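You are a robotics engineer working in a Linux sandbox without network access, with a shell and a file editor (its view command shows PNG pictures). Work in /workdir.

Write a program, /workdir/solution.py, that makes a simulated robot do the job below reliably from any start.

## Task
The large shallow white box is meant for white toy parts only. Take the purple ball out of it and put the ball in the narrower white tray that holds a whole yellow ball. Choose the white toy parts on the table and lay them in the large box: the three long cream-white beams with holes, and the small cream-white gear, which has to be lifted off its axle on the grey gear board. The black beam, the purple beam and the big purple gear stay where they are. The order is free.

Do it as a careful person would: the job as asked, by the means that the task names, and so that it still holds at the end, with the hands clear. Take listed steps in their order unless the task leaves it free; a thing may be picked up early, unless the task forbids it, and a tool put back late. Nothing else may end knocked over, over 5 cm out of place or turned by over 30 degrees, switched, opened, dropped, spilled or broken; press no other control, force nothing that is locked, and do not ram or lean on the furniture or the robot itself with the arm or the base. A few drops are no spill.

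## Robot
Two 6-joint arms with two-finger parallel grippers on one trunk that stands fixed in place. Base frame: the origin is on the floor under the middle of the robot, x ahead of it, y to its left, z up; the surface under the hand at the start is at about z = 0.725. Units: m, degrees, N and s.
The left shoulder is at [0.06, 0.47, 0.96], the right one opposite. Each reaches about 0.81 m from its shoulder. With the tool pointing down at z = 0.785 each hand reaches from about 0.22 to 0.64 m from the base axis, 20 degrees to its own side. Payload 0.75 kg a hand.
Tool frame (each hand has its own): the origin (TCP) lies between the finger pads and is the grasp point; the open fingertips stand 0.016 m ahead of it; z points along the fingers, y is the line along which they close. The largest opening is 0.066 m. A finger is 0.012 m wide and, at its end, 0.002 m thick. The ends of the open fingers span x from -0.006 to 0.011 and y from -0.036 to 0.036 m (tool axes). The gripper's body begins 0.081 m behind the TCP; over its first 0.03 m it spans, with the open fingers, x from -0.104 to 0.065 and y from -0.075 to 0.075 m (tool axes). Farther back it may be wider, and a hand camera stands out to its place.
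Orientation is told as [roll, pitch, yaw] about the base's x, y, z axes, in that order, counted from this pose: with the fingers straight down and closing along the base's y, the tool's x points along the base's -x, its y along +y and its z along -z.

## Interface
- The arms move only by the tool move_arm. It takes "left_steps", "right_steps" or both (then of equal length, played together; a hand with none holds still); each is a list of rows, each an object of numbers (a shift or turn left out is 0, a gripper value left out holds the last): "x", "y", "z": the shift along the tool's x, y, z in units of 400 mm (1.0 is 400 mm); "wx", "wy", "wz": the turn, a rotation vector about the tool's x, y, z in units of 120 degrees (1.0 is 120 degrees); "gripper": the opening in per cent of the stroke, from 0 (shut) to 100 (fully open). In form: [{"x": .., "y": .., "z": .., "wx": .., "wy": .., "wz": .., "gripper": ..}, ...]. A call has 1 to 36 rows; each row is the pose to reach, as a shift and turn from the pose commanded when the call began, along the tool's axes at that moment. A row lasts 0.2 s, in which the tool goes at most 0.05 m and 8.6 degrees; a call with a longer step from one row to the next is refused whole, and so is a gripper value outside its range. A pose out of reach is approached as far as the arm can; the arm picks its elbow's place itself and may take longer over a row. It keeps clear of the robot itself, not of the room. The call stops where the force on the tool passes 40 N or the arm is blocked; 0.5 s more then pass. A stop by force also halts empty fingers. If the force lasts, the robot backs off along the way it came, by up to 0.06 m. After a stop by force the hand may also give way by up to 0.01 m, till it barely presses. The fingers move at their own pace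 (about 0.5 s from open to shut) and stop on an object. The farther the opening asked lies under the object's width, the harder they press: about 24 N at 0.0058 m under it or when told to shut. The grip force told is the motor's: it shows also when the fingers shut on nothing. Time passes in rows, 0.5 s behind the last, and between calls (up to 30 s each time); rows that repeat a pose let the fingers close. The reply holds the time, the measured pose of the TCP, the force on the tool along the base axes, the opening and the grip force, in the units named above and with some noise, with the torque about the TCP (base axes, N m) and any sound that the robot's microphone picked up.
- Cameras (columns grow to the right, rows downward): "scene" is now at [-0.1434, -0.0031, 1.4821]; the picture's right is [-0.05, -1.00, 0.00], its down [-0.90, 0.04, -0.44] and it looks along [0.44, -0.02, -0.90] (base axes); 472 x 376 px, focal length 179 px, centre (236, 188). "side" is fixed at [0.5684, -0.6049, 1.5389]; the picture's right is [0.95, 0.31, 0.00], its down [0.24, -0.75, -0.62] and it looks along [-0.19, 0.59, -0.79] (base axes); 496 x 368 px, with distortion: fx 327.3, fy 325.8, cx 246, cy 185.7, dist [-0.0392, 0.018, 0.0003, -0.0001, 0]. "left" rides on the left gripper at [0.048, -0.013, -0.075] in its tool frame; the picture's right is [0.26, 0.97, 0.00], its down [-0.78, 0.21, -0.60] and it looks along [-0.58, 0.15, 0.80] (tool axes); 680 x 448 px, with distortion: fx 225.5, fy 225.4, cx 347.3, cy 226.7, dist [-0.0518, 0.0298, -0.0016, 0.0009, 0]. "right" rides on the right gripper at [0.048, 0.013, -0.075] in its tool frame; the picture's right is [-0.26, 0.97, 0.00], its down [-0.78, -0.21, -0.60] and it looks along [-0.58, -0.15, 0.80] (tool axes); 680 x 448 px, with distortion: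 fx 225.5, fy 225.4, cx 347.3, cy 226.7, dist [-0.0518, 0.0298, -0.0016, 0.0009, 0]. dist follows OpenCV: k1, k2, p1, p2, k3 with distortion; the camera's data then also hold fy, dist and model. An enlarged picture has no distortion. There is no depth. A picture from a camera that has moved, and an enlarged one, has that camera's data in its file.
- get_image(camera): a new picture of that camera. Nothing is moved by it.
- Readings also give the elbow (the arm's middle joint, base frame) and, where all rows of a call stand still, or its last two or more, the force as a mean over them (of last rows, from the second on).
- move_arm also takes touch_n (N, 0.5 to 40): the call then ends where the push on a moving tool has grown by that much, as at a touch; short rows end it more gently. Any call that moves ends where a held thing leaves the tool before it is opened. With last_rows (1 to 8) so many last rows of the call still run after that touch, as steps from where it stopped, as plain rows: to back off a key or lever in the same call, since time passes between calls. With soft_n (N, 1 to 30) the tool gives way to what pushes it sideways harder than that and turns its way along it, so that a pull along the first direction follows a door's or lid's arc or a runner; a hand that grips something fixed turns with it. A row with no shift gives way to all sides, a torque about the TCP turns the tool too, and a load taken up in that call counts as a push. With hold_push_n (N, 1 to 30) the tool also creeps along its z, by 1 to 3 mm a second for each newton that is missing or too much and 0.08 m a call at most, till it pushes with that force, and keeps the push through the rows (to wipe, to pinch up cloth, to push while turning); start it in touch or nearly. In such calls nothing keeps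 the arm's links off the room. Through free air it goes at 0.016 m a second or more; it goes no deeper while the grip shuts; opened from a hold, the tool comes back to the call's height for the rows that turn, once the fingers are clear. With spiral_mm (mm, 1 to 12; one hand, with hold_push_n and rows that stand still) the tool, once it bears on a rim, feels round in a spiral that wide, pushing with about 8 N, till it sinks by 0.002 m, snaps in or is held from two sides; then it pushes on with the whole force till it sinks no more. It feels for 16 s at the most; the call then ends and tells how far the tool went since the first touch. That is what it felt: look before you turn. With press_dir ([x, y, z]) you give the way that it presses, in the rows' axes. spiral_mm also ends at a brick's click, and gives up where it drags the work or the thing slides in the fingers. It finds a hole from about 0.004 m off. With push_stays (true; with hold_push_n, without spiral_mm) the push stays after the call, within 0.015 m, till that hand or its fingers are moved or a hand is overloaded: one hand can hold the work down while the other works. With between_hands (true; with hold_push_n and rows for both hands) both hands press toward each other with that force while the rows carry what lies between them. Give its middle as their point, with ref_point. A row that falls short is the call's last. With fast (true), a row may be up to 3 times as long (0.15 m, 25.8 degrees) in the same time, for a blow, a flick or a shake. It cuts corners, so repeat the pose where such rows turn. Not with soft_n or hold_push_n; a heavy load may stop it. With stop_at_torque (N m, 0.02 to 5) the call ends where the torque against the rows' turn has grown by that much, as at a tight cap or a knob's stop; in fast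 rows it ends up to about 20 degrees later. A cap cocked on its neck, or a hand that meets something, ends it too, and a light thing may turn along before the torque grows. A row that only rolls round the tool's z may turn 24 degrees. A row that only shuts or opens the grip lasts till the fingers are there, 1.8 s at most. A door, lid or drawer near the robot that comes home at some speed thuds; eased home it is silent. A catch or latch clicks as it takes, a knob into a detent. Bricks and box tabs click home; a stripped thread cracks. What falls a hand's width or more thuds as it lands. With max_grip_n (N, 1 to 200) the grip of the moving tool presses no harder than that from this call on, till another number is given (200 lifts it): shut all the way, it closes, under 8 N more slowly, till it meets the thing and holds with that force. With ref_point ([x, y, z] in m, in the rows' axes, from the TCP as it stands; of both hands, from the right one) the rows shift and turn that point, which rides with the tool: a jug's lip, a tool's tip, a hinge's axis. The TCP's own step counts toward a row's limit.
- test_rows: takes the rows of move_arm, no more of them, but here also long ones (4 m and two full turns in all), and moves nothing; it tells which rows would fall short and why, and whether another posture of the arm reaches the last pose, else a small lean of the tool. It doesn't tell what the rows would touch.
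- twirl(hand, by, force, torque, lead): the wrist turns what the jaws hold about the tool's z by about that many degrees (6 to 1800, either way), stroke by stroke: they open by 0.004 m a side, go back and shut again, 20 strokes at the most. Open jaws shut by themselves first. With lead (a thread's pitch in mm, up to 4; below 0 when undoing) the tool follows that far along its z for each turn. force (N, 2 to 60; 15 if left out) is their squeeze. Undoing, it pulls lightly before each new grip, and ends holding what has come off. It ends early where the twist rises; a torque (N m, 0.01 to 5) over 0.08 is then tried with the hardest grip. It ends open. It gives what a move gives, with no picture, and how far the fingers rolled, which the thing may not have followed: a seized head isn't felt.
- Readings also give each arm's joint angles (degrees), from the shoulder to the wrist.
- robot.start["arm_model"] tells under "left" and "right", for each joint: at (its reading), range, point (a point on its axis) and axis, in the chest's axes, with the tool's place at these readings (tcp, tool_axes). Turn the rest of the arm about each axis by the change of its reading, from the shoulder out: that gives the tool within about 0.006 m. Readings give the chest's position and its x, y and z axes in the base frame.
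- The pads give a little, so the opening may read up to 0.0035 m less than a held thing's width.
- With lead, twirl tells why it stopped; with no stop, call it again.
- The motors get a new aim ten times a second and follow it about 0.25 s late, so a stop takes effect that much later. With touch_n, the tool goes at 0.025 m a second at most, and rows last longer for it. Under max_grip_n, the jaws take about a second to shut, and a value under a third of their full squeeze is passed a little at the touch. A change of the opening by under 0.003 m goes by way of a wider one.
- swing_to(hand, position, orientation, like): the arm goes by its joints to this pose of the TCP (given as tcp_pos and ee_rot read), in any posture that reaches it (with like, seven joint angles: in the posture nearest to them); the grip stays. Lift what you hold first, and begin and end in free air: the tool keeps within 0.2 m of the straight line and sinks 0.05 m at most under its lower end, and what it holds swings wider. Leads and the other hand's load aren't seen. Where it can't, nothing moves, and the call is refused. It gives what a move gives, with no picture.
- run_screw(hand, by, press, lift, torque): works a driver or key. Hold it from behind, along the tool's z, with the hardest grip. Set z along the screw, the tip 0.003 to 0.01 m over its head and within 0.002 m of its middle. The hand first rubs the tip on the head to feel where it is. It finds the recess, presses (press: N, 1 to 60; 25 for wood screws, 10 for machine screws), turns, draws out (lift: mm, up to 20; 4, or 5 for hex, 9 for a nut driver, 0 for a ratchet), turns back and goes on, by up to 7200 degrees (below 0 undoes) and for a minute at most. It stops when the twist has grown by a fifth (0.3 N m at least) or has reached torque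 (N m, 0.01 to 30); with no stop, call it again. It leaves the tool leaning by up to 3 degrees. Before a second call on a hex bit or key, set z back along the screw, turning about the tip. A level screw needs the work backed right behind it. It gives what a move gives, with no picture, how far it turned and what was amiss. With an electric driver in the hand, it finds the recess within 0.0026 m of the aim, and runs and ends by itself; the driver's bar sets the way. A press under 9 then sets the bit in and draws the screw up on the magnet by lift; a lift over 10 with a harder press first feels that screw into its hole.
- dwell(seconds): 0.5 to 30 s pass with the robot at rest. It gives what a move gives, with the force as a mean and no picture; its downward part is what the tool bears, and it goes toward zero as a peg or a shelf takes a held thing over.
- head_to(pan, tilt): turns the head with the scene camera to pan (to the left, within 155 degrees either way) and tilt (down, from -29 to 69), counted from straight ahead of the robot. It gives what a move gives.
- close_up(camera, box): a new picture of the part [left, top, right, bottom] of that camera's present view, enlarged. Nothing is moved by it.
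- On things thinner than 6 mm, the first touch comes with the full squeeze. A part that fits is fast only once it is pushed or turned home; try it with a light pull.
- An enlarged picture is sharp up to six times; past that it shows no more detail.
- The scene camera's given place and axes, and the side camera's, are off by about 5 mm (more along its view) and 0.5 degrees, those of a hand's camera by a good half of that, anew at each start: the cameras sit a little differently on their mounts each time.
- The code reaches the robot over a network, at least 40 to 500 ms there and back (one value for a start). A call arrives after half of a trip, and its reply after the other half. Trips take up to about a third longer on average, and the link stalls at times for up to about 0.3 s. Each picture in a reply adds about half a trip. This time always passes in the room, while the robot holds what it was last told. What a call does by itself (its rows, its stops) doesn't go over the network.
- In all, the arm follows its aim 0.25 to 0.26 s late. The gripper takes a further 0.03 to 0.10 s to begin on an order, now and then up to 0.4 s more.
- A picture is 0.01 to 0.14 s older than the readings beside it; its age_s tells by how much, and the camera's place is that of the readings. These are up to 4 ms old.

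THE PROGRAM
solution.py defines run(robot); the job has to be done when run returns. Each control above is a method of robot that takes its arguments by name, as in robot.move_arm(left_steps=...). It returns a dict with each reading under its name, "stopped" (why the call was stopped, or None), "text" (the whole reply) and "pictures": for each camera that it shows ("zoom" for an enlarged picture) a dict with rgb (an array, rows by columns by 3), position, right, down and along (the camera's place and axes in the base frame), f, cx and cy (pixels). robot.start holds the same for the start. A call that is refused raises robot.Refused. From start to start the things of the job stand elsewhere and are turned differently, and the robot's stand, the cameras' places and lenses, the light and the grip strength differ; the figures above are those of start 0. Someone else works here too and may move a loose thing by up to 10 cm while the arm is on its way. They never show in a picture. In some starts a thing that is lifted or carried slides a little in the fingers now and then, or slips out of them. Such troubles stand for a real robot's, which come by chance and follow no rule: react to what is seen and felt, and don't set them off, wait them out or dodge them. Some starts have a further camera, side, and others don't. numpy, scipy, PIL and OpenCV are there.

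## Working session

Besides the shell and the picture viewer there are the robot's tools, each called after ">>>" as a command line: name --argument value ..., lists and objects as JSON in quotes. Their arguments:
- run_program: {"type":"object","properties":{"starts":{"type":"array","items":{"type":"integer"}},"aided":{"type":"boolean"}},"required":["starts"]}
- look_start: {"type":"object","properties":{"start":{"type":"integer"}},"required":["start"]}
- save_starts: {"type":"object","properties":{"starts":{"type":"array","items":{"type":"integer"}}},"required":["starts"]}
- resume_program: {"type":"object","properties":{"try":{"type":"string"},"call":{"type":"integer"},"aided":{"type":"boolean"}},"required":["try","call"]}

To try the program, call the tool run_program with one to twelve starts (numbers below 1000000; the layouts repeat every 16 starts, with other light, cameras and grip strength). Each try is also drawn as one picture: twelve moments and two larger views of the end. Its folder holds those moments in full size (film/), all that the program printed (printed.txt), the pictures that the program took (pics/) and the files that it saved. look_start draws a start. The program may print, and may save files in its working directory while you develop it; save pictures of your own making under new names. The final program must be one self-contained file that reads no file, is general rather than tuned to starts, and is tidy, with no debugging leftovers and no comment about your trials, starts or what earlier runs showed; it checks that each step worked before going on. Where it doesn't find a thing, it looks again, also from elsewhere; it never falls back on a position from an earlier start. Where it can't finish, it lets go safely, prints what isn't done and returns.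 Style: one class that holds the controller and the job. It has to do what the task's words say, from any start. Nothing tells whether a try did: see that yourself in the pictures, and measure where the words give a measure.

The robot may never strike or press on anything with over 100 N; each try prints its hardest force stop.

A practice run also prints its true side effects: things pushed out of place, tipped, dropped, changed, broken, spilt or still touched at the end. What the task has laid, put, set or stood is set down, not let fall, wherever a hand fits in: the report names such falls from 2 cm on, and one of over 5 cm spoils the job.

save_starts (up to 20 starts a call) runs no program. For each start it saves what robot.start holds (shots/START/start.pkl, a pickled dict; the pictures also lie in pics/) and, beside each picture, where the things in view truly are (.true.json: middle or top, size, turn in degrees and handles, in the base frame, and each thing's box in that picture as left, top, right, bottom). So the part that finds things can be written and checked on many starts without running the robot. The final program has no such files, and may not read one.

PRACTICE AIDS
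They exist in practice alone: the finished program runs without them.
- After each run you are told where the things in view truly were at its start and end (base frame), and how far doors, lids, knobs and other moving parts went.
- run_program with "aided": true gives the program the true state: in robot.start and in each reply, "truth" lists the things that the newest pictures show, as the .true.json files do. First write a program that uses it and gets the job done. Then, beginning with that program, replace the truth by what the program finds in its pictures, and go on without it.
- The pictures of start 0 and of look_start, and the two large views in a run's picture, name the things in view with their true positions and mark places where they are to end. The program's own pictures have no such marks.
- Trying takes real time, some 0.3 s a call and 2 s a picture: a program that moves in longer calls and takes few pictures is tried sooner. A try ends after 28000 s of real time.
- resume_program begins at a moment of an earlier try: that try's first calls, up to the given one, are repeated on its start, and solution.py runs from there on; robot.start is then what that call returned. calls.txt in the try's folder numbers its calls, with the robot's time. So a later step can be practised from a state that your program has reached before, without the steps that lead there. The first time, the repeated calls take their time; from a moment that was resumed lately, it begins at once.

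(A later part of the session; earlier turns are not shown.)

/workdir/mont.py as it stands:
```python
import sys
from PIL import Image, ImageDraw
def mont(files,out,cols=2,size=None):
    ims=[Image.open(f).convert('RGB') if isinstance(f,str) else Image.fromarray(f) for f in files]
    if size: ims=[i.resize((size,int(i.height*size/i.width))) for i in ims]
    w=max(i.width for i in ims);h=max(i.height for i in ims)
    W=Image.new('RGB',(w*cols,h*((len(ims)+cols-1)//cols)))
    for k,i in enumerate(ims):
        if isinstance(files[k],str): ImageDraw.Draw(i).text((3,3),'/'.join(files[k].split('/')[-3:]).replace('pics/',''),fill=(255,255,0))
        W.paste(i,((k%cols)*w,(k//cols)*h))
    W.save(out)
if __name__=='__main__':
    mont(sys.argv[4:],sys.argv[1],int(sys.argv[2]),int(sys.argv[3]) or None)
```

```bash
cd /workdir && cat src/vision.py src/calib.py
```

```text
    # ---------------------------------------------------------------- pictures

    def picture(self, camera, box):
        """An enlarged picture of a box given by its edges' slopes against the camera's axis."""
        lens = self.robot.start["pictures"][camera]
        edges = np.tile([lens["cx"], lens["cy"]], 2) + lens["f"] * np.array(box)
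        edges = np.clip(edges, 0, np.tile(lens["rgb"].shape[1::-1], 2)).round().astype(int)
        return self.robot.close_up(camera=camera, box=edges.tolist())["pictures"]["zoom"]

    def as_view(self, picture, camera, state=None):
        """A picture with its camera placed in the map by what is known of the robot's errors."""
        state = state or self.state
        place = np.array(picture["position"], float)
        axes = np.array([picture["right"], picture["down"], picture["along"]], float).T
        if camera in SIDE:
            read_place, read_axes = self.read_pose(camera, state)
            pivot = read_place + self.shift[camera]
            place = pivot + self.twist[camera] @ (place - read_place + read_axes @ self.mount[camera])
            axes = self.twist[camera] @ axes
        else:
            pivot = place = place + self.head_shift
        view = {"rgb": picture["rgb"], "f": picture["f"], "centre": np.array([picture["cx"], picture["cy"]]),
                "place": place, "axes": axes, "pivot": pivot}
        return dict(view, clear=self.unhidden(view, camera, state))

    def shoot(self, camera, box):
        return self.as_view(self.picture(camera, box), camera)

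    @staticmethod
    def project(view, points):
        seen = (points - view["place"]) @ view["axes"]
        return view["centre"] + view["f"] * seen[..., :2] / np.maximum(seen[..., 2:], 1e-3)

    @staticmethod
    def hand_parts(opening):
        """Corner points, in tool axes, of the two fingers, the gripper's body, its camera and the camera bracket."""
        fingers = [[(x * half, side * (opening / 2 + y * thick), z) for z, half, thick in FINGER
                    for x in (-1, 1) for y in (0, 1)] for side in (-1, 1)]
        blocks = [((-0.025, 0.025), (-0.075, 0.075), (-0.081, -0.125)),
                  ((0.040, 0.065), (-0.025, 0.025), (-0.068, -0.100)),
                  ((-0.112, -0.060), (-0.028, 0.028), (-0.090, -0.150))]
        return [np.array(part) for part in fingers + [list(itertools.product(*block)) for block in blocks]]

    def unhidden(self, view, camera, state):
        """The pixels of a view that the robot's own parts leave free."""
        cube = np.array(list(itertools.product((-1.0, 1.0), repeat=3)))
        solids = []
        for hand in SIDE:
            place, axes = self.pose(hand, state)
            parts = self.hand_parts(state[hand + "_width"])
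            if hand == camera:
                solids += [place + (part[:12, None] + 0.003 * cube).reshape(-1, 3) @ axes.T for part in parts[:2]]
                solids += [place + part[4:] * [1.6, 1, 1] @ axes.T for part in parts[:2]]
                continue
            solids += [place + (part[:, None] + 0.008 * cube).reshape(-1, 3) @ axes.T for part in parts]
            chain = [place - 0.13 * axes[:, 2], place - self.links[hand][2] * axes[:, 2],
                     np.array(state[hand + "_elbow"]), self.shoulder[hand], self.shoulder[hand] - 0.1 * UP]
            solids += [np.vstack([a + 0.04 * cube, b + 0.04 * cube]) for a, b in zip(chain, chain[1:])]
        edges = np.arange(-0.6, 0.61, 0.1)
        for (near, far), sides in itertools.product(((PLATFORM_FRONT + 0.006, 0.1), (0.1, -0.05)), zip(edges, edges[1:])):
            solids.append(np.array(list(itertools.product((near, far), sides, (PLATFORM_BOTTOM, PLATFORM_TOP)))))
        clear = np.ones(view["rgb"].shape[:2], np.uint8)
        for solid in solids:
            self.blank(view, clear, solid)
        clear[:2] = clear[-2:] = clear[:, :2] = clear[:, -2:] = 0
        return clear

    def without(self, views, things):
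        """The views with these things blanked out."""
        views = [dict(view, clear=view["clear"].copy()) for view in views]
        for view, thing in itertools.product(views, things):
            solid = to_map(thing, self.solid_points(thing["kind"], 0.004))
            self.blank(view, view["clear"], solid)
        return views

    def blank(self, view, clear, solid):
        solid = solid[(solid - view["place"]) @ view["axes"][:, 2] > 0.015]
        if len(solid) > 2:
            cv2.fillConvexPoly(clear, cv2.convexHull(self.project(view, solid).round().astype(np.int32)), 0)

    def plan_view(self, views, height, area=AREA, cell=CELL):
        """The views laid flat on a level plane, rows along x and columns along y."""
        x, y = np.meshgrid(np.arange(area[0], area[1], cell), np.arange(area[2], area[3], cell), indexing="ij")
        grid = np.dstack([x, y, np.full(x.shape, height)])
        rgb, seen = np.zeros(grid.shape, np.float32), np.zeros(x.shape, bool)
        for view in views:
            pixels = self.project(view, grid).astype(np.float32)
            scale = view["f"] * cell / np.linalg.norm(grid.mean(axis=(0, 1)) - view["place"])
            picture = cv2.GaussianBlur(view["rgb"].astype(np.float32), (0, 0), max(0.3, 0.35 * scale))
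            fresh = (cv2.remap(view["clear"], pixels, None, cv2.INTER_NEAREST) > 0) & ~seen
            rgb[fresh] = cv2.remap(picture, pixels, None, cv2.INTER_LINEAR)[fresh]
            seen |= fresh
        return {"rgb": rgb, "seen": seen, "grid": grid[..., :2], "cell": cell, "height": height}

    @staticmethod
    def feature(rgb, kind):
        """An image that is high on things of this kind and low around them."""
        red, green, blue = np.moveaxis(rgb.astype(np.float32) + 12, -1, 0)
        if kind == "ball":
            return np.minimum(np.log(blue / green), 2.5 * np.minimum(np.log(blue / red), np.log(red / green) + 0.2))
        if kind == "yellow ball":
            return np.log(np.minimum(red, 1.3 * green) / blue)
        if kind == "big gear":
            return np.minimum(np.log(red / green), np.log(red / blue) + 0.5)
        return np.log(np.minimum(np.minimum(red, green), blue))

    # ---------------------------------------------------------------- finding things

    def smooth(self, plan, kind, spread):
        """A plan view's feature image, blurred over so many metres without mixing in what is hidden."""
        sigma = spread / plan["cell"]
        shrink = max(1, int(sigma / 3))
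        layers = np.dstack([plan["rgb"], plan["seen"].astype(np.float32)])
        small = cv2.resize(layers, None, fx=1 / shrink, fy=1 / shrink, interpolation=cv2.INTER_AREA)
        layers = cv2.resize(cv2.GaussianBlur(small, (0, 0), sigma / shrink), layers.shape[1::-1])
        return self.feature(layers[..., :3] / np.maximum(layers[..., 3:], 1e-3), kind)

    def search(self, plan, kind, where, yaws, most):
        """The best matches of a thing's outline in a plan view, with their middles among the cells 'where'."""
        inset, outset, blur, stride = PROBES[kind]
        width = SHAPES[kind][1]
        raised = self.smooth(plan, kind, width / 4) - self.smooth(plan, kind, width) > 0.08
        where = where & raised & (np.indices(where.shape) % stride == 0).all(axis=0)
        if not where.any():
            return []
        pad = int(0.18 / plan["cell"])
        image = np.pad(np.where(plan["seen"], self.smooth(plan, kind, blur), np.nan), pad, constant_values=np.nan)
        flat = (np.argwhere(where) + pad) @ [image.shape[1], 1]
        probes = np.array([outline(kind, -inset, 44)[0], outline(kind, outset, 44)[0]])
        scores = []
        for yaw in yaws:
            steps = (probes @ turn(2, yaw)[:2, :2].T / plan["cell"]).round().astype(int) @ [image.shape[1], 1]
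            contrast = np.tanh((image.take(flat[:, None] + steps[0]) - image.take(flat[:, None] + steps[1])) / 0.3)
            scores.append(np.nan_to_num(contrast, nan=0.5).mean(axis=1))
        best, angle = np.max(scores, axis=0), yaws[np.argmax(scores, axis=0)]
        points, found = plan["grid"][where], []
        while len(found) < most and best.max() > 0.55:
            k = best.argmax()
            thing = make_thing(kind, *points[k], plan["height"] - outline_height(kind), angle[k])
            found.append(dict(thing, score=float(best[k])))
            best[outside(thing, points) < 0.005] = 0
        return found

    def find(self, views, kind, level, near=None, radius=0.035, most=3, **doubts):
        """Things of a kind with their undersides at this level, anywhere or near a given one; best first."""
        length, width = SHAPES[kind][:2]
        area, yaws = AREA, np.radians(np.arange(0, 180, 3.0)) if length > width else np.zeros(1)
        if near is not None:
            reach = length / 2 + radius + 0.04
            area = (near["place"][:2, None] + [-reach, reach]).ravel()
            if radius < 0.08 and length > width:
                yaws = near["yaw"] + np.radians(np.arange(-14, 15, 2.0))
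        plan = self.plan_view(views, level + outline_height(kind), area)
        where = np.ones(plan["seen"].shape, bool)
        if near is not None:
            where = np.linalg.norm(plan["grid"] - near["place"][:2], axis=-1) < radius
        fitted = [self.fit(views, thing, 0.012 if width > 0.1 else 0.006, **doubts)
                  for thing in self.search(plan, kind, where, yaws, most)]
        found = []
        for thing in sorted(fitted, key=lambda thing: -thing["matched"] - thing["score"]):
            if all(outside(other, thing["place"]) > 0.002 for other in found):
                found.append(thing)
        return found

    @staticmethod
    def solid_points(kind, grow=0.0):
        """Points whose outline in a picture is the thing's outline."""
        _, _, radius, height = SHAPES[kind]
        if "ball" in kind:
            z = np.linspace(-1, 1, 900)
            around, ring = 2.39996 * np.arange(900), np.sqrt(1 - z**2)
            return (radius + grow) * np.c_[ring * np.cos(around), ring * np.sin(around), z] + radius * UP
        top = outline(kind, grow, 240)[0]
        foot = outline(kind, grow - WALL_SLOPE, 240)[0] if kind in ("box", "tray") else top
        return np.vstack([np.c_[top, np.full(240, height)], np.c_[foot, np.zeros(240)]])

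    def edge_points(self, view, image, points, reach, kind):
        """Points on the outline of a projected solid, their normals, and the nearby edges where the image falls."""
        pixels = self.project(view, points)
        hull = cv2.convexHull(pixels.astype(np.float32), returnPoints=False)[:, 0]
        hull = np.r_[hull, hull[0]]
        run = np.r_[0, np.cumsum(np.linalg.norm(np.diff(pixels[hull], axis=0), axis=1))]
        at = np.linspace(0, run[-1], 120, endpoint=False)
        side = np.searchsorted(run, at, side="right") - 1
        share = ((at - run[side]) / (run[side + 1] - run[side]))[:, None]
        solid = points[hull[side]] * (1 - share) + points[hull[side + 1]] * share
        along = pixels[hull[side + 1]] - pixels[hull[side]]
        along /= np.linalg.norm(along, axis=1, keepdims=True)
        normal = np.c_[along[:, 1], -along[:, 0]]
        middle = self.project(view, solid)
        breadth = 0.009 if "gear" in kind else 0.0
        size = view["f"] / np.maximum((solid - view["place"]) @ view["axes"][:, 2], 0.02)
        out = np.linspace(-1, 1, 61) * np.maximum(reach * size, 4.0)[:, None]
        across = np.linspace(-0.5, 0.5, 11) * np.maximum(breadth * size, 3.0)[:, None]
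        spots = (middle[:, None, None] + out[:, :, None, None] * normal[:, None, None]
                 + across[:, None, :, None] * along[:, None, None]).astype(np.float32).reshape(len(at), -1, 2)
        values = cv2.remap(image, spots, None, cv2.INTER_LINEAR).reshape(len(at), 61, 11)
        free = cv2.remap(view["clear"], spots, None, cv2.INTER_NEAREST).reshape(len(at), 61, 11).min(axis=2) > 0
        profile = values.max(axis=2) if breadth else values.mean(axis=2)
        linear = profile if "ball" in kind or kind == "big gear" else np.exp(profile)
        fall = np.where(free[:, :-4] & free[:, 4:], linear[:, :-4] - linear[:, 4:], 0)
        fall = cv2.GaussianBlur(fall, (7, 1), 1.2)
        peak = (fall * (1 - 0.4 * np.linspace(-1, 1, 57) ** 2)).argmax(axis=1)
        rows = np.arange(len(at))
        visible = free[:, 26:35].all(axis=1)
        if kind in ("box", "tray"):
            visible &= solid[:, 2] > points[:, 2].max() - 0.001
        step = profile[rows, np.maximum(peak - 5, 0)] - profile[rows, np.minimum(peak + 9, 60)]
        good = visible & (step > 0.12) & (peak > 0) & (peak < 56)
        edge = middle + out[rows, peak + 2][:, None] * normal
        return solid[good], normal[good], edge[good], visible.sum()

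    def fit(self, views, thing, reach, height_doubt=0.0005, twist_doubt=0.0, yaw_doubt=0.5, others=()):
        """Refine a thing's pose by its edges and those of others that move with it.

        With a twist doubt, a hand's views may also turn about the tool. The thing comes back with that turn,
        how much outline was visible, and the share of it that was matched.
        """
        sights = []
        for view in views:
            rgb = cv2.GaussianBlur(view["rgb"].astype(np.float32), (0, 0), 0.7)
            for member in [thing, *others]:
                solid = to_map(member, self.solid_points(member["kind"]))
                if ((solid - view["place"]) @ view["axes"][:, 2]).min() > 0.01:
                    local = (solid - thing["place"]) @ turn(2, thing["yaw"])
                    sights.append((view, member["kind"], self.feature(rgb, member["kind"]), local))
        round_thing = SHAPES[thing["kind"]][0] == SHAPES[thing["kind"]][1]
        doubt = np.array([0.05, 0.05, height_doubt, 1e-5 if round_thing else yaw_doubt] + [max(twist_doubt, 1e-6)] * 3)

        def posed(x):
            change = x * doubt
            spin = Rotation.from_rotvec(change[4:]).as_matrix()
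            turned = [dict(v, place=v["pivot"] + spin @ (v["place"] - v["pivot"]), axes=spin @ v["axes"])
                      for v, *_ in sights]
            return dict(thing, place=thing["place"] + change[:3], yaw=thing["yaw"] + change[3], spin=spin), turned

        def misfit(x, matches):
            moved, turned = posed(x)
            return np.concatenate([((self.project(view, to_map(moved, local)) - edge) * normal).sum(axis=1)
                                   for view, (local, normal, edge) in zip(turned, matches)])

        x = np.zeros(7)
        for span in np.geomspace(reach, 0.0025, 5):
            moved, turned = posed(x)
            matches, visible = [], 0
            for view, (_, kind, image, local) in zip(turned, sights):
                solid, normal, edge, count = self.edge_points(view, image, to_map(moved, local), span, kind)
                matches.append(((solid - moved["place"]) @ turn(2, moved["yaw"]), normal, edge))
                visible += count
            if sum(len(match[0]) for match in matches) < 15:
                return dict(thing, matched=0.0, visible=visible / 120, spin=np.eye(3))
            slack = max(0.8, 0.15 * span * views[0]["f"] / np.linalg.norm(moved["place"] - views[0]["place"]))
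            for _ in range(3):
                weight = 0.4 / np.sqrt(1 + (misfit(x, matches) / (2 * slack)) ** 2) / slack
                x = least_squares(lambda v, w=weight, m=matches: np.r_[w * misfit(v, m), v], x, method="lm").x
        return dict(posed(x)[0], matched=(np.abs(misfit(x, matches)) < 2.0).sum() / visible, visible=visible / 120)

    # ---------------------------------------------------------------- measuring the arms' errors

    def camera_offset(self, hand, view):
        """How far a hand's camera lies from its assumed place, in tool axes, by where it sees the fingertips."""
        place, axes = self.pose(hand)
        image = np.log(300 - cv2.GaussianBlur(view["rgb"].astype(np.float32), (0, 0), 0.7).mean(axis=2))
        view = dict(view, clear=np.ones_like(view["clear"]))
        offset = np.zeros(3)
        for span in (0.010, 0.006, 0.003, 0.002):
            matches = [self.edge_points(view, image, place + (finger[:8] - offset) @ axes.T, span, "finger")[:3]
                       for finger in self.hand_parts(self.state[hand + "_width"])[:2]]
            solid, normal, edge = (np.vstack(column) for column in zip(*matches))
            solid = (solid - place) @ axes + offset
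            tip = solid[:, 2] > -0.008
            if tip.sum() < 12:
                return np.zeros(3)

            def misfit(x, solid=solid[tip], normal=normal[tip], edge=edge[tip]):
                return np.r_[((self.project(view, place + (solid - x) @ axes.T) - edge) * normal).sum(axis=1), x / 0.003]

            offset = least_squares(misfit, offset, loss="cauchy", f_scale=500 * span, x_scale=0.001).x
        return offset

    def calibrate(self, hand):
        """Look at the box from two heights to learn how the hand's true pose differs from its readings."""
        target = self.box["place"] + 0.015 * UP
        axes = self.attitudes(hand, target, np.arange(-45, 46, 15), np.arange(-15, 51, 5))
        stands = [target - axes @ (far * turn(1, -np.radians(ahead)) @ UP + CAMERA) for far, ahead in ((0.36, 10), (0.2, 20))]
        k = np.argmin(sum(self.cost(hand, stand, axes, OPENING) for stand in stands) + self.lean(hand, target, axes))
        self.grip(hand, OPENING)
        shots = []
        for stand in stands:
            self.travel(hand, stand[k], axes[k])
            shots.append((self.picture(hand, WIDE), self.state))
        self.mount[hand] += self.camera_offset(hand, self.as_view(shots[1][0], hand))

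        def views():
            return [self.as_view(picture, hand, state) for picture, state in shots]

        found = self.find(views()[:1], "box", TABLE, self.box, radius=0.075, most=1)
        self.require(found, "the box is not where the map has it")
        box = found[0]
        for count in (1, 2):
            box = self.fit(views()[:count], dict(box, yaw=self.box["yaw"]), 0.025, 0.008, 0.08, 0.005)
            self.twist[hand] = box["spin"] @ self.twist[hand]
        before = self.box
        self.refresh(self.box)
        if box["matched"] < 0.6 or np.linalg.norm(self.box["place"] - before["place"]) > 0.008:
            self.twist[hand] = np.eye(3)
            raise RuntimeError("the box was not seen well enough to measure the arm by it")
        self.shift[hand] += before["place"] - box["place"]
        self.calibrated.add(hand)
```

```bash
cd /workdir && cat src/survey.py src/plan.py
```

```text
    # ---------------------------------------------------------------- the map

    @staticmethod
    def sure(things, score=0.68, matched=0.75):
        return [thing for thing in things if thing["score"] > score and thing["matched"] > matched]

    def head_views(self):
        return [self.shoot("scene", tile) for tile in HEAD_TILES]

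    def things(self):
        known = [self.box, self.tray, self.ball, self.yellow, self.gear] + self.beams + self.board + self.laid
        return [thing for thing in known if thing is not None]

    def level_head(self):
        """Correct the head camera's place along its view by the apparent size of the box."""
        views = self.head_views()
        for box in self.sure(self.find(views, "box", TABLE, most=2, height_doubt=0.012))[:1]:
            along = views[0]["axes"][:, 2]
            self.head_shift += along * (TABLE - self.fit(views, box, 0.005, 0.012)["place"][2]) / along[2]

    def survey(self, extra=()):
        """Make the map anew from the head camera's views and any others."""
        views = self.head_views() + list(extra)

        def first(things):
            return next(iter(things), None)

        self.box = first(self.sure(self.find(views, "box", TABLE, most=2)))
        boxes = [self.box] if self.box else []
        beside = self.without(views, boxes)
        trays = self.sure(self.find(beside, "tray", TABLE, most=2))
        self.tray, self.yellow = first(trays), None
        for tray in reversed(trays):
            for ball in self.sure(self.find(views, "yellow ball", TABLE + FLOOR, tray, 0.1, most=2), 0.6):
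                if outside(tray, ball["place"]) < -0.015:
                    self.tray, self.yellow = tray, ball
        self.ball = first(self.sure(self.find(views, "ball", TABLE + FLOOR, most=2), 0.62))
        beside = self.without(beside, [thing for thing in (self.tray, self.ball, self.yellow) if thing])
        self.find_gears(beside)
        beside = self.without(beside, self.board + ([self.gear] if self.gear else []))
        self.beams = self.sure(self.find(beside, "beam", TABLE, most=5), 0.68, 0.85)
        self.map_clutter(self.without(beside[:len(HEAD_TILES)], self.beams))

    def find_gears(self, views):
        """Find the white gear, on its axle or off it, and lay out the board round the big gear."""
        big = self.sure(self.find(views, "big gear", GEAR_SEAT, most=1), 0.7, 0.6)
        small = self.sure(self.find(views, "gear", GEAR_SEAT, most=2), 0.8, 0.6)
        self.gear, yaw = None, self.board[0]["yaw"] if self.board else None
        if small and big:
            apart = small[0]["place"] - big[0]["place"]
            if abs(np.linalg.norm(apart) - GEAR_SPACING) < 0.006:
                self.gear, yaw = dict(small[0], seated=True), np.arctan2(apart[1], apart[0])
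        if small and not self.gear:
            self.gear = next(iter(self.sure(self.find(views, "gear", TABLE, small[0], 0.05, 1), 0.8, 0.6)), None)
        if big and yaw is not None:
            x, y = big[0]["place"][:2]
            step = GEAR_SPACING * np.array([np.cos(yaw), np.sin(yaw)])
            self.board = [make_thing("board", *([x, y] + step / 2), TABLE, yaw), big[0]]
            if not (self.gear and self.gear.get("seated")):
                self.board.append(make_thing("axle", *([x, y] + step), TABLE))

    def map_clutter(self, views):
        """Distance maps of whatever else differs from the table: low things, bulky things and large bright ones."""
        plan = self.plan_view(views, TABLE + 0.004)
        seen = plan["seen"]
        colour = np.log(plan["rgb"] + 12)
        change = colour - np.median(colour[seen & (np.linalg.norm(plan["grid"] - [0.45, 0.1], axis=-1) < 0.3)], axis=0)
        table = seen & (np.abs(change.mean(axis=2)) < 0.35) & (np.ptp(change, axis=2) < 0.15)
        layers = cv2.blur(np.dstack([change * table[..., None], table]), (61, 61))
        change -= layers[..., :3] / (layers[..., 3:] + 0.01)
        bright = seen & (change.mean(axis=2) > 0.3)
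        coloured = seen & (np.ptp(change, axis=2) > 0.25)
        dark = seen & (change.mean(axis=2) < -0.35)

        def opened(mask, size):
            return cv2.morphologyEx(mask.astype(np.uint8), cv2.MORPH_OPEN, np.ones((size, size), np.uint8))

        bulky = opened(bright | coloured, 12)
        _, labels, stats, _ = cv2.connectedComponentsWithStats(bulky)
        large = (stats[labels, cv2.CC_STAT_AREA] * CELL**2 > 0.025) & (bulky > 0)
        masks = (opened((bright | coloured | dark) & ~large, 2), bulky & ~large, large)
        self.clutter = [CELL * cv2.distanceTransform((mask == 0).astype(np.uint8), cv2.DIST_L2, 3) for mask in masks]

    def refresh(self, container):
        """See whether the box or the tray has been moved, and carry what lies in it along in the map."""
        views = self.head_views()
        kind = container["kind"]
        now = self.fit(views, container, 0.005)
        if now["matched"] < 0.7 and now["visible"] > 0.15:
            found = self.sure(self.find(views, kind, TABLE, container, 0.14, most=2), 0.6)
            self.require(found, f"the {kind} is no longer to be seen")
            now = dict(found[0], yaw=container["yaw"] + wrap(found[0]["yaw"] - container["yaw"], np.pi))
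        elif np.linalg.norm(now["place"] - container["place"]) < 0.004 or now["visible"] < 0.3:
            return container

        def along(thing):
            place = np.r_[to_map(now, to_local(container, thing["place"])), thing["place"][2]]
            return dict(thing, place=place, yaw=thing["yaw"] + now["yaw"] - container["yaw"])

        if kind == "box":
            self.box, self.laid = now, [along(thing) for thing in self.laid]
        else:
            found = self.sure(self.find(views, "yellow ball", TABLE + FLOOR, now, 0.1, most=1), 0.6)
            self.tray, self.yellow = now, found[0] if found else self.yellow and along(self.yellow)
        return now

    # ---------------------------------------------------------------- planning

    def attitudes(self, hand, target, headings, pitches, rolls=(0,)):
        """Tool axes for headings counted from the arm's direction to a target, pitches outward and rolls (degrees)."""
        heading, pitch, roll = np.radians(list(itertools.product(headings, pitches, rolls))).T
        return turn(2, self.bearing(hand, target) + heading) @ turn(1, -pitch) @ turn(0, roll) @ POINT_DOWN

    def bearing(self, hand, target):
        way = target - self.shoulder[hand]
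        return np.arctan2(way[1], way[0])

    def lean(self, hand, target, axes):
        """A small cost for leaning the tool and for turning it out of the arm's plane."""
        heading = wrap(np.arctan2(-axes[..., 1, 0], -axes[..., 0, 0]) - self.bearing(hand, target))
        return 1.5 * axes[..., 2, 0] ** 2 + 25 * axes[..., 2, 1] ** 2 + 0.1 * heading**2

    def strain(self, hand, place, axes):
        """A cost for postures near full stretch, near the wrist's singularity or near a joint's limit."""
        _, lift, elbow, swing, bend, roll = np.moveaxis(np.degrees(self.solve(hand, place, axes)), -1, 0)
        excess = [(50 - elbow) / 13, (30 - elbow) / 3, (elbow - 145) / 8, (lift - 68) / 5, (30 - bend) / 12,
                  (bend - 115) / 6, (np.abs(swing) - 80) / 20, (np.abs(roll) - 100) / 25]
        return (np.maximum(excess, 0) ** 2).sum(axis=0)

    def clearance(self, hand, points, skip=None):
        """How far points lie beside or above everything that stands on the table, and the robot's platform."""
        z = points[..., 2]
        read = points - self.shift[hand]
        gap = np.maximum(np.maximum(read[..., 0] - PLATFORM_FRONT, read[..., 2] - PLATFORM_TOP), PLATFORM_BOTTOM - z)
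        for thing in self.things():
            if thing is skip:
                continue
            height = SHAPES[thing["kind"]][3]
            above, beside = z - thing["place"][2] - height, outside(thing, points)
            if thing["kind"] in ("box", "tray"):
                beside = np.maximum(beside, -beside - 0.002 - WALL_SLOPE * np.clip(-above / height, 0, 1))
            gap = np.minimum(gap, np.maximum(beside, above))
        for distance, height in zip(self.clutter, (0.010, 0.045)):
            gap = np.minimum(gap, np.maximum(self.look_up(distance, points), z - TABLE - height))
        return gap

    @staticmethod
    def look_up(layer, points):
        cells = np.clip(((points[..., :2] - [AREA[0], AREA[2]]) / CELL).round().astype(int), 0, np.array(layer.shape) - 1)
        return layer[cells[..., 0], cells[..., 1]]

    def cost(self, hand, place, axes, opening, skip=None, load=None):
        """A cost for tool poses, by the arm's strain and the room left round the fingers, the hand and its load."""
        def placed(points):
            return place[:, None] + points @ np.swapaxes(axes, 1, 2)

        def lack(gap, wanted):
            gap = gap.min(axis=1)
            return 6 * np.maximum(1 - gap / wanted, 0) ** 2 + 6 * (gap < 0.001)

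        depths, halves, thicks = np.array(FINGER[::-1]).T
        fingers = [(x * np.interp(z, depths, halves), side * (opening / 2 + np.interp(z, depths, thicks)), z)
                   for z in (0.016, 0.006, -0.004, -0.015, -0.030, -0.050) for x in (-1, 1) for side in (-1, 1)]
        body = placed(BODY)
        total = self.strain(hand, place, axes) + lack(self.clearance(hand, placed(np.array(fingers)), skip), 0.012)
        total += lack(np.minimum(self.clearance(hand, body, skip), body[..., 2] - TABLE), 0.028)
        if load is not None:
            total += lack(self.clearance(hand, placed(load), skip), 0.018)
        if self.clutter:
            total += 1.5 * np.maximum(1 - self.look_up(self.clutter[2], body).min(axis=1) / 0.05, 0)
        return total

    def grasps(self, hand, thing):
        """Tool poses that hold a thing, with their costs."""
        kind = thing["kind"]
        opening, ahead, _ = GRIPS[kind]
        middle = thing["place"] + SHAPES[kind][3] / 2 * UP
        if kind == "beam":
            heading = np.degrees(thing["yaw"] - self.bearing(hand, middle))
            axes = self.attitudes(hand, middle, (heading, heading + 180), np.arange(-25, 41, 5), (-14, -7, 0, 7, 14))
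            offsets = np.tile([-0.03, -0.015, 0.0, 0.015, 0.03], len(axes))
            axes = np.repeat(axes, 5, axis=0)
            place = middle - ahead * axes[..., 2] + offsets[:, None] * turn(2, thing["yaw"])[:, 0]
            lowest = 0.016 * axes[:, 2, 2] - 0.005 * np.abs(axes[:, 2, 0]) - 0.006 * np.abs(axes[:, 2, 1])
            place[:, 2] = thing["place"][2] - lowest
        else:
            axes = self.attitudes(hand, middle, np.arange(-100, 101, 5), np.arange(-20, 48, 3))
            place, offsets = middle - ahead * axes[..., 2], 0.0
        cost = self.cost(hand, place, axes, opening, thing) + self.lean(hand, middle, axes) + 600 * offsets**2
        return place, axes, cost

    @staticmethod
    def load_points(thing, place, axes):
        """The lower outline of a thing, in the axes of the tool that holds it."""
        rim = outline(thing["kind"], count=20)[0]
        return (to_map(thing, np.c_[rim, np.zeros(len(rim))]) - place) @ axes

    def best_spot(self, hand, thing, place, axes, container, toward=None):
        """Where in a container to set down a thing held by this tool pose: cost, tool place, tool axes and the thing."""
        kind = thing["kind"]
        middle = thing["place"] + SHAPES[kind][3] / 2 * UP
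        floor = np.array(SHAPES[container["kind"]][:2]) / 2 - WALL_SLOPE - 0.002
        if kind == "beam":
            sets = [(container["yaw"] + quarter * np.pi / 2, (0.086, 0.018)[::(-1) ** quarter]) for quarter in range(4)]
            sets = [(turn(2, yaw - thing["yaw"]), yaw, room) for yaw, room in sets]
        else:
            pitches = np.arange(-10, 46, 9) if kind == "ball" else [np.degrees(np.arcsin(-axes[2, 0]))]
            sets = [(goal @ axes.T, 0.0, (0.036, 0.036))
                    for goal in self.attitudes(hand, container["place"], np.arange(-75, 76, 25), pitches)]
        spots, turns, yaws = [], [], []
        for change, yaw, room in sets:
            ranges = [np.linspace(-free, free, 1 + 2 * int(free / (0.007 if kind == "beam" else 0.016)))
                      if free > 0.016 else [0.0] for free in floor - room]
            for spot in itertools.product(*ranges):
                spots.append(spot), turns.append(change), yaws.append(yaw)
        spots, turns = np.array(spots), np.array(turns)
        rests = to_map(container, np.c_[spots, np.full(len(spots), FLOOR)])
        goals, goal_axes = rests + SHAPES[kind][3] / 2 * UP + turns @ (place - middle), turns @ axes
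        opening = min(OPENING, SHAPES[kind][1] + 0.012)
        cost = self.cost(hand, goals, goal_axes, opening, thing) + self.lean(hand, container["place"], goal_axes)
        rims = rests[:, None] + np.c_[outline(kind, count=24)[0], np.zeros(24)] @ np.swapaxes(turn(2, yaws), 1, 2)
        gap = self.clearance(hand, rims, thing).min(axis=1)
        cost += 6 * np.maximum(1 - gap / 0.025, 0) ** 2 + 6 * (gap < 0.001)
        if toward is not None:
            cost += 40 * np.linalg.norm(rests - toward, axis=1) - 40 * np.linalg.norm(rests - toward, axis=1).min()
        elif kind == "beam":
            cost += 5 * (0.12 - np.abs((rests - container["place"])[:, None] @ turn(2, yaws)[..., 1:2]).ravel())
        k = cost.argmin()
        return cost[k], goals[k], goal_axes[k], make_thing(kind, *rests[k], yaws[k])

    def best_grasp(self, thing, container, hands=tuple(SIDE), toward=None):
        """The cheapest way to bring a thing into a container: cost, hand, tool place and tool axes."""
        best = (np.inf, None, None, None)
        for hand in hands:
            place, axes, cost = self.grasps(hand, thing)
            pitch = np.round(axes[:, 2, 0], 2) if thing["kind"] != "ball" else np.zeros(len(cost))
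            tried = {}
            for k in np.argsort(cost):
                if cost[k] >= min(best[0], HOPELESS):
                    break
                tried[pitch[k]] = tried.get(pitch[k], 0) + 1
                if tried[pitch[k]] <= (4 if thing["kind"] == "beam" else 1):
                    total = cost[k] + self.best_spot(hand, thing, place[k], axes[k], container, toward)[0]
                    best = min(best, (total, hand, place[k], axes[k]), key=lambda plan: plan[0])
        return best

    def route(self, hand, place, axes, thing=None, load=None):
        """Poses that lead to a goal: up, across at the lowest height that leaves room, and down."""
        start = self.pose(hand)
        opening = self.state[hand + "_width"]
        best = (np.inf, None)
        for level, bulge in itertools.product(np.r_[0.76:0.85:0.01, 0.88, 0.95], (0.0, 0.06, -0.08, 0.12)):
            ends = [(np.r_[p[:2], max(p[2], level)], a) for p, a in (start, (place, axes))]
            if bulge:
                halfway = self.line(hand, *ends, 1.0)
                middle_axes = self.twist[hand] @ self.forward(hand, halfway[(len(halfway) - 1) // 2])[1]
                ends.insert(1, ((ends[0][0] + ends[1][0]) / 2 + [bulge, 0, 0], middle_axes))
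            price = 12 * (level - 0.76) + 6 * abs(bulge)
            if price < best[0]:
                rows = np.vstack([self.solve(hand, *ends[0])] + [self.line(hand, a, b, 0.05) for a, b in zip(ends, ends[1:])])
                places, turned, _ = self.forward(hand, rows)
                places, turned = places + self.shift[hand], self.twist[hand] @ turned
                price += self.cost(hand, places, turned, opening, thing, load).max()
                if load is not None:
                    price += 200 * max(0.0, TABLE + 0.02 - (places[:, None, 2] + turned[:, 2] @ load.T).min())
                best = min(best, (price, ends), key=lambda way: way[0])
        return best[1]
```

```bash
cd /workdir && cat src/job.py src/tail_dev.py dev.py
```

```text
    # ---------------------------------------------------------------- steps of the job

    @staticmethod
    def require(condition, trouble):
        if not condition:
            raise RuntimeError(trouble)

    def holds(self, hand, kind):
        return SHAPES[kind][1] - 0.0065 < self.state[hand + "_width"] < SHAPES[kind][1] + 0.004

    def travel(self, hand, place, axes, thing=None, load=None):
        """Bring the tool to a pose over whatever is in the way."""
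        for goal, goal_axes in self.route(hand, place, axes, thing, load) + [(place, axes)]:
            now, now_axes = self.pose(hand)
            if np.linalg.norm(goal - now) > 0.003 or np.abs(goal_axes - now_axes).max() > 0.03:
                stopped = self.go(hand, goal, goal_axes, speed=0.18 if load is None else 0.12, within=0.008)
                self.require(load is None or self.holds(hand, thing["kind"]), "it slipped out of the fingers")
                self.require(not stopped, f"the arm was stopped on its way: {stopped}")

    def park(self, hand):
        """Raise the hand beside the head camera's view."""
        place, axes = self.pose(hand)
        goal = np.array([0.25, 0.40 * SIDE[hand], 1.08]) + self.shift[hand]
        if np.linalg.norm(goal - place) > 0.03:
            if place[2] < 0.86:
                self.go(hand, np.r_[place[:2], 0.87], axes, within=0.02)
            self.travel(hand, goal, self.twist[hand] @ turn(2, -0.35 * SIDE[hand]) @ POINT_DOWN)

    def touch_down(self, hand, place, axes):
        """Lower the tool until it bears on what should lie at this pose; returns how far above the pose it stands."""
        for push in (4, 6, 9):
            self.follow(hand, self.line(hand, self.pose(hand), (place - 0.008 * UP, axes), 0.025), touch_n=push)
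            above = self.pose(hand)[0][2] - place[2]
            if above < 0.005:
                break
        return above

    def take(self, hand, thing, place, axes):
        """Aim at a thing with the hand's camera, from afar and from close by, and grip it."""
        kind = thing["kind"]
        opening, _, hover = GRIPS[kind]
        doubt = 0.001 if kind == "beam" else 0.006

        def aim(seen):
            change = turn(2, wrap(seen["yaw"] - thing["yaw"], np.pi))
            moved = seen["place"] + change @ (place - thing["place"]), change @ axes
            thing.update(place=seen["place"], yaw=thing["yaw"] + wrap(seen["yaw"] - thing["yaw"], np.pi))
            return moved

        self.grip(hand, OPENING)
        self.travel(hand, place + axes @ [0.02 if kind == "beam" else 0.0, 0, -0.08], axes)
        found = self.sure(self.find([self.shoot(hand, NEAR)], kind, thing["place"][2], thing, height_doubt=doubt), 0.65, 0.6)
        self.require(found, f"the {kind} is not where the map has it")
        place, axes = aim(min(found, key=lambda seen: np.linalg.norm(seen["place"] - thing["place"])))
        self.grip(hand, opening)
        self.require(not self.go(hand, place + hover * UP, axes, speed=0.1, within=0.003), "the hand met something")
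        seen = self.fit([self.shoot(hand, NEAR)], thing, 0.007, doubt, yaw_doubt=0.03)
        self.require(seen["matched"] > 0.5, f"the {kind} does not lie between the fingers")
        place, axes = aim(seen)
        self.go(hand, place + 0.8 * hover * UP, axes, speed=0.05, within=0.002)
        if kind == "beam":
            self.touch_down(hand, place, axes)
        else:
            self.go(hand, place, axes, speed=0.04, within=0.003)
        self.require(self.pose(hand)[0][2] - place[2] < 0.012, "the fingers stood on something")
        self.grip(hand, 0.0)
        self.require(self.holds(hand, kind), f"the fingers did not get the {kind}")
        return place, axes

    def put(self, hand, thing, place, axes, container, toward=None):
        """Carry a thing that was gripped at this tool pose into a container, set it down and draw back."""
        kind = thing["kind"]
        load = self.load_points(thing, place, axes)
        if thing.get("seated"):
            self.board.append(make_thing("axle", *thing["place"][:2], TABLE))
        stopped = self.go(hand, self.pose(hand)[0] + 0.025 * UP, axes, speed=0.03)
        self.require(self.holds(hand, kind) and not stopped, f"the {kind} did not come up")
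        for _ in range(4):
            _, goal, goal_axes, rest = self.best_spot(hand, thing, place, axes, container, toward)
            self.travel(hand, goal + (SHAPES[container["kind"]][3] + 0.012) * UP, goal_axes, thing, load)
            container, before = self.refresh(container), container
            if container is before:
                break
        self.go(hand, goal + 0.015 * UP, goal_axes, speed=0.05, within=0.004)
        self.touch_down(hand, goal, goal_axes)
        self.require(self.holds(hand, kind), "it slipped out of the fingers")
        self.grip(hand, min(OPENING, SHAPES[kind][1] + 0.012))
        self.go(hand, goal + 0.04 * UP, goal_axes, speed=0.06, within=0.01)
        self.go(hand, goal + 0.02 * UP + goal_axes @ [0.02 if kind == "beam" else 0.0, 0, -0.09], goal_axes, within=0.01)
        self.grip(hand, OPENING)
        self.check_laid(hand, rest)

    def check_laid(self, hand, rest):
        self.shoot(hand, NEAR)
        if rest["kind"] != "ball":
            self.laid.append(rest)

    def transfer(self, thing, container):
        """Bring one thing into its container; a ball that no one arm can bring over is first set nearer in the box."""
        cost, hand, place, axes = self.best_grasp(thing, container)
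        toward = None
        if thing["kind"] == "ball" and cost > AWKWARD and self.relays < 2:
            last = min(SIDE, key=lambda side: np.linalg.norm(container["place"] - self.shoulder[side]))
            relay = self.best_grasp(thing, self.box, [side for side in SIDE if side != last], self.shoulder[last])
            if relay[0] < cost:
                (cost, hand, place, axes), container, toward = relay, self.box, self.shoulder[last]
        self.require(hand, f"no arm can bring the {thing['kind']} there")
        if hand not in self.calibrated:
            self.calibrate(hand)
            _, hand, place, axes = self.best_grasp(thing, container, [hand], toward)
            self.require(hand, f"no arm can bring the {thing['kind']} there")
        place, axes = self.take(hand, thing, place, axes)
        self.relays += toward is not None
        self.put(hand, thing, place, axes, container, toward)

    def scout(self):
        """Views of the table from both hands' cameras, for what the head camera cannot see."""
        views = []
        for hand, places in SCOUTING.items():
            if hand not in self.calibrated and self.box:
                self.calibrate(hand)
            self.grip(hand, OPENING)
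            for x, y in places:
                target = np.array([x, y, TABLE])
                axes = self.attitudes(hand, target, np.arange(-90, 91, 15), np.arange(-25, 41, 5))
                stands = target - axes @ (0.33 * turn(1, -np.radians(12)) @ UP + CAMERA)
                cost = self.cost(hand, stands, axes, OPENING) + 30 * np.maximum(0.30 - (stands + axes @ CAMERA)[:, 0], 0)
                k = np.argmin(cost + self.lean(hand, target, axes))
                self.travel(hand, stands[k], axes[k])
                views.append(self.shoot(hand, WIDE))
            self.park(hand)
        return views

    def open_tasks(self):
        """What is still to be done, as its name, the thing (None if it is not in sight) and its container."""
        tasks = []
        if not (self.ball and self.tray and outside(self.tray, self.ball["place"]) < -0.015):
            tasks.append(("the purple ball into the ball tray", self.ball, self.tray))
        kinds = [thing["kind"] for thing in self.laid]
        missing = max(0, 3 - kinds.count("beam") - len(self.beams))
        tasks += [("a white beam into the large box", beam, self.box) for beam in self.beams + [None] * missing]
        if self.gear or "gear" not in kinds:
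            tasks.append(("the white gear into the large box", self.gear, self.box))
        return tasks

    def work(self):
        for hand in SIDE:
            self.park(hand)
        self.state = self.robot.head_to(pan=0, tilt=55)
        self.level_head()
        for _ in range(14):
            try:
                for hand in SIDE:
                    self.park(hand)
                self.survey()
                tasks = self.open_tasks()
                if tasks and not all(tasks[0][1:]):
                    self.survey(self.scout())
                    tasks = self.open_tasks()
                ready = [task for task in tasks if all(task[1:])]
                if not ready:
                    break
                self.transfer(*ready[0][1:])
            except (RuntimeError, self.robot.Refused) as trouble:
                print("Trying again:", trouble)
                for hand in SIDE:
                    if self.state[hand + "_width"] < OPENING - 0.005:
                        self.grip(hand, min(OPENING, self.state[hand + "_width"] + 0.015))
        for name, _, _ in self.open_tasks():
            print("Not done:", name)


class Dev(Sorter):
    def __init__(s, robot):
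        s.log=[]; s.lines=[]; s.T=[]
        super().__init__(robot)
    def say(s,*a):
        s.lines.append(f"{s.state['time']:6.1f} "+' '.join(str(x) for x in a))
    def picture(s,camera,box):
        lens = s.robot.start["pictures"][camera]
        edges = np.tile([lens["cx"], lens["cy"]], 2) + lens["f"] * np.array(box)
        edges = np.clip(edges, 0, np.tile(lens["rgb"].shape[1::-1], 2)).round().astype(int)
        r=s.robot.close_up(camera=camera, box=edges.tolist())
        s.T=r.get('truth',[])
        s.log.append(dict(camera=camera,pic=r["pictures"]["zoom"],truth=s.T,state={k:v for k,v in s.state.items() if k not in('pictures','truth')},
            cal=(dict(s.twist),{h:v.copy() for h,v in s.shift.items()},{h:v.copy() for h,v in s.mount.items()},s.head_shift.copy()),laid=list(s.laid),box=s.box,tray=s.tray,tag=getattr(s,'tag','')))
        return r["pictures"]["zoom"]
    def send(s,hand,commands,opening=None,**o):
        r=super().send(hand,commands,opening,**o)
        if r or opening is not None: s.say('  send',hand[0],'open' if opening is not None else '',opening,'w',s.state[hand+'_width'],'p',np.round(s.pose(hand)[0],4),'F',s.state[hand+'_wrist_force'],(r or '')[:150])
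        if 'sound' in s.state['text'] or 'hear' in s.state['text']: s.say('  SOUND',[l for l in s.state['text'].split('\n') if 'sound' in l or 'hear' in l])
        return r
    def go(s,hand,place,axes,**o):
        r=super().go(hand,place,axes,**o)
        s.say('  go',hand[0],np.round(place,3),'err',np.round((s.pose(hand)[0]-place)*1e3,1),'q',np.degrees(s.joints(hand)).round().astype(int),'w',s.state[hand+'_width'],'F',s.state[hand+'_wrist_force'])
        return r
    def touch_down(s,hand,place,axes):
        r=super().touch_down(hand,place,axes); s.say('  touch above',round(r*1e3,1),'err',np.round((s.pose(hand)[0]-place)*1e3,1),s.state[hand+'_wrist_force']); return r
    def fit(s,views,thing,*a,**k):
        r=super().fit(views,thing,*a,**k)
        if len(views)<3: s.say('  fit',r['kind'],np.round(r['place'],4),'d',np.round((r['place']-thing['place'])*1e3,1),round(np.degrees(r['yaw']-thing['yaw']),1),'s',round(r.get('score',0),2),'m',round(r['matched'],2),'v',round(r['visible'],2),'pic',len(s.log)-1)
        return r
    def survey(s,extra=()):
        s.tag='survey'; super().survey(extra)
        s.say('SURVEY pic',len(s.log)-3,*[f"{t['kind']}({t['place'][0]:.3f},{t['place'][1]:.3f},{np.degrees(t['yaw']):.0f}|{t.get('score',0):.2f},{t.get('matched',0):.2f})" for t in s.things() if t['kind'] not in('board','axle')])
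    def calibrate(s,hand):
        s.tag='cal'; super().calibrate(hand)
        s.say('CAL',hand,'twist',Rotation.from_matrix(s.twist[hand]).as_rotvec(degrees=True).round(1),'shift',(s.shift[hand]*1e3).round(1),'mount',(s.mount[hand]*1e3).round(1))
    def best_grasp(s,thing,container,*a):
        r=super().best_grasp(thing,container,*a)
        s.say('PLAN',thing['kind'],container['kind'],round(r[0],2),r[1],*( [np.round(r[2]-thing['place'],3),'pitch',round(np.degrees(np.arcsin(-r[3][2,0]))),'roll',round(np.degrees(np.arcsin(r[3][2,1]))),'head',round(np.degrees(np.arctan2(-r[3][1,0],-r[3][0,0])))] if r[1] else []))
        return r
    def take(s,*a):
        s.tag='take'; return super().take(*a)
    def put(s,*a):
        s.tag='put'; s.say('PUT'); return super().put(*a)
    def check_laid(s,hand,rest):
        s.tag='laid'; s.say('LAID',rest['kind'],np.round(rest['place'],3),round(np.degrees(rest['yaw'])),'pic',len(s.log)); return super().check_laid(hand,rest)
    def refresh(s,c):
        r=super().refresh(c)
        if r is not c: s.say('MOVED',c['kind'],np.round((r['place']-c['place'])*1e3),round(np.degrees(r['yaw']-c['yaw']),1))
        return r
    def require(s,c,t):
        if not c: s.say('TROUBLE',t,'pic',len(s.log)-1)
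        super().require(c,t)


def run(robot):
    import pickle,traceback
    np.set_printoptions(suppress=True,linewidth=200)
    s=Dev(robot)
    try: s.work()
    except Exception: print(traceback.format_exc()[-700:])
    open('trace.txt','w').write('\n'.join(s.lines)+'\n')
    pickle.dump(s.log,open('log.pkl','wb'))
import numpy as np, pickle, glob, cv2, importlib, sys, time
from mont import mont
np.set_printoptions(suppress=True,linewidth=220,precision=1)
def load(parts):
    src=''.join(open(f'/workdir/src/{p}.py').read() for p in parts)
    open('/workdir/v/built.py','w').write(src)
    g={}; exec(compile(src,'/workdir/v/built.py','exec'),g); return g
class Fake:
    def __init__(s): s.start=pickle.load(open('/workdir/shots/0/start.pkl','rb'))
def setstate(G,S,h,p,R,w=.066):
    from scipy.spatial.transform import Rotation
    st=dict(S.state); st[h+'_tcp_pos']=list(p); st[h+'_ee_rot']=list(Rotation.from_matrix(R@G['POINT_DOWN']).as_euler('xyz',degrees=True)); st[h+'_width']=w
    st[h+'_elbow']=S.forward(h,S.inverse(h,np.array(p),R))[2]; S.state=st
def parked(G,S):
    for h,sg in G['SIDE'].items(): setstate(G,S,h,[.25,.4*sg,1.08],G['turn'](2,-.35*sg)@G['POINT_DOWN'])
def truth(T,name):
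    o={}
    for t in T:
        if t['name'] in (name,'white '+name):
            t=dict(t,centre=t.get('centre',t.get('top'))); o.setdefault(tuple(np.round(t['centre'][:2],2)),t)
    return list(o.values())
def overlay(G,S,view,things,spin=np.eye(3)):
    im=view['rgb'].copy(); im[view['clear']==0]//=2; im[view['clear']==0,2]+=60
    v=dict(view,place=view['pivot']+spin@(view['place']-view['pivot']),axes=spin@view['axes'])
    for t in things:
        u=S.project(v,G['to_map'](t,S.solid_points(t['kind'])))
        cv2.polylines(im,[cv2.convexHull((u*16).round().astype(np.int32))],True,(255,0,0),1,cv2.LINE_AA,4)
    return im
def restore(G,e):
    S=G['Sorter'](Fake()); S.twist,S.shift,S.mount,S.head_shift=e['cal']; S.twist=dict(S.twist); S.state=e['state']; S.box=e['box']; S.tray=e['tray']; S.laid=list(e['laid'])
    return S,S.as_view(e['pic'],e['camera'])
def logof(r): return pickle.load(open(f'/workdir/runs/{r}/log.pkl','rb'))
```

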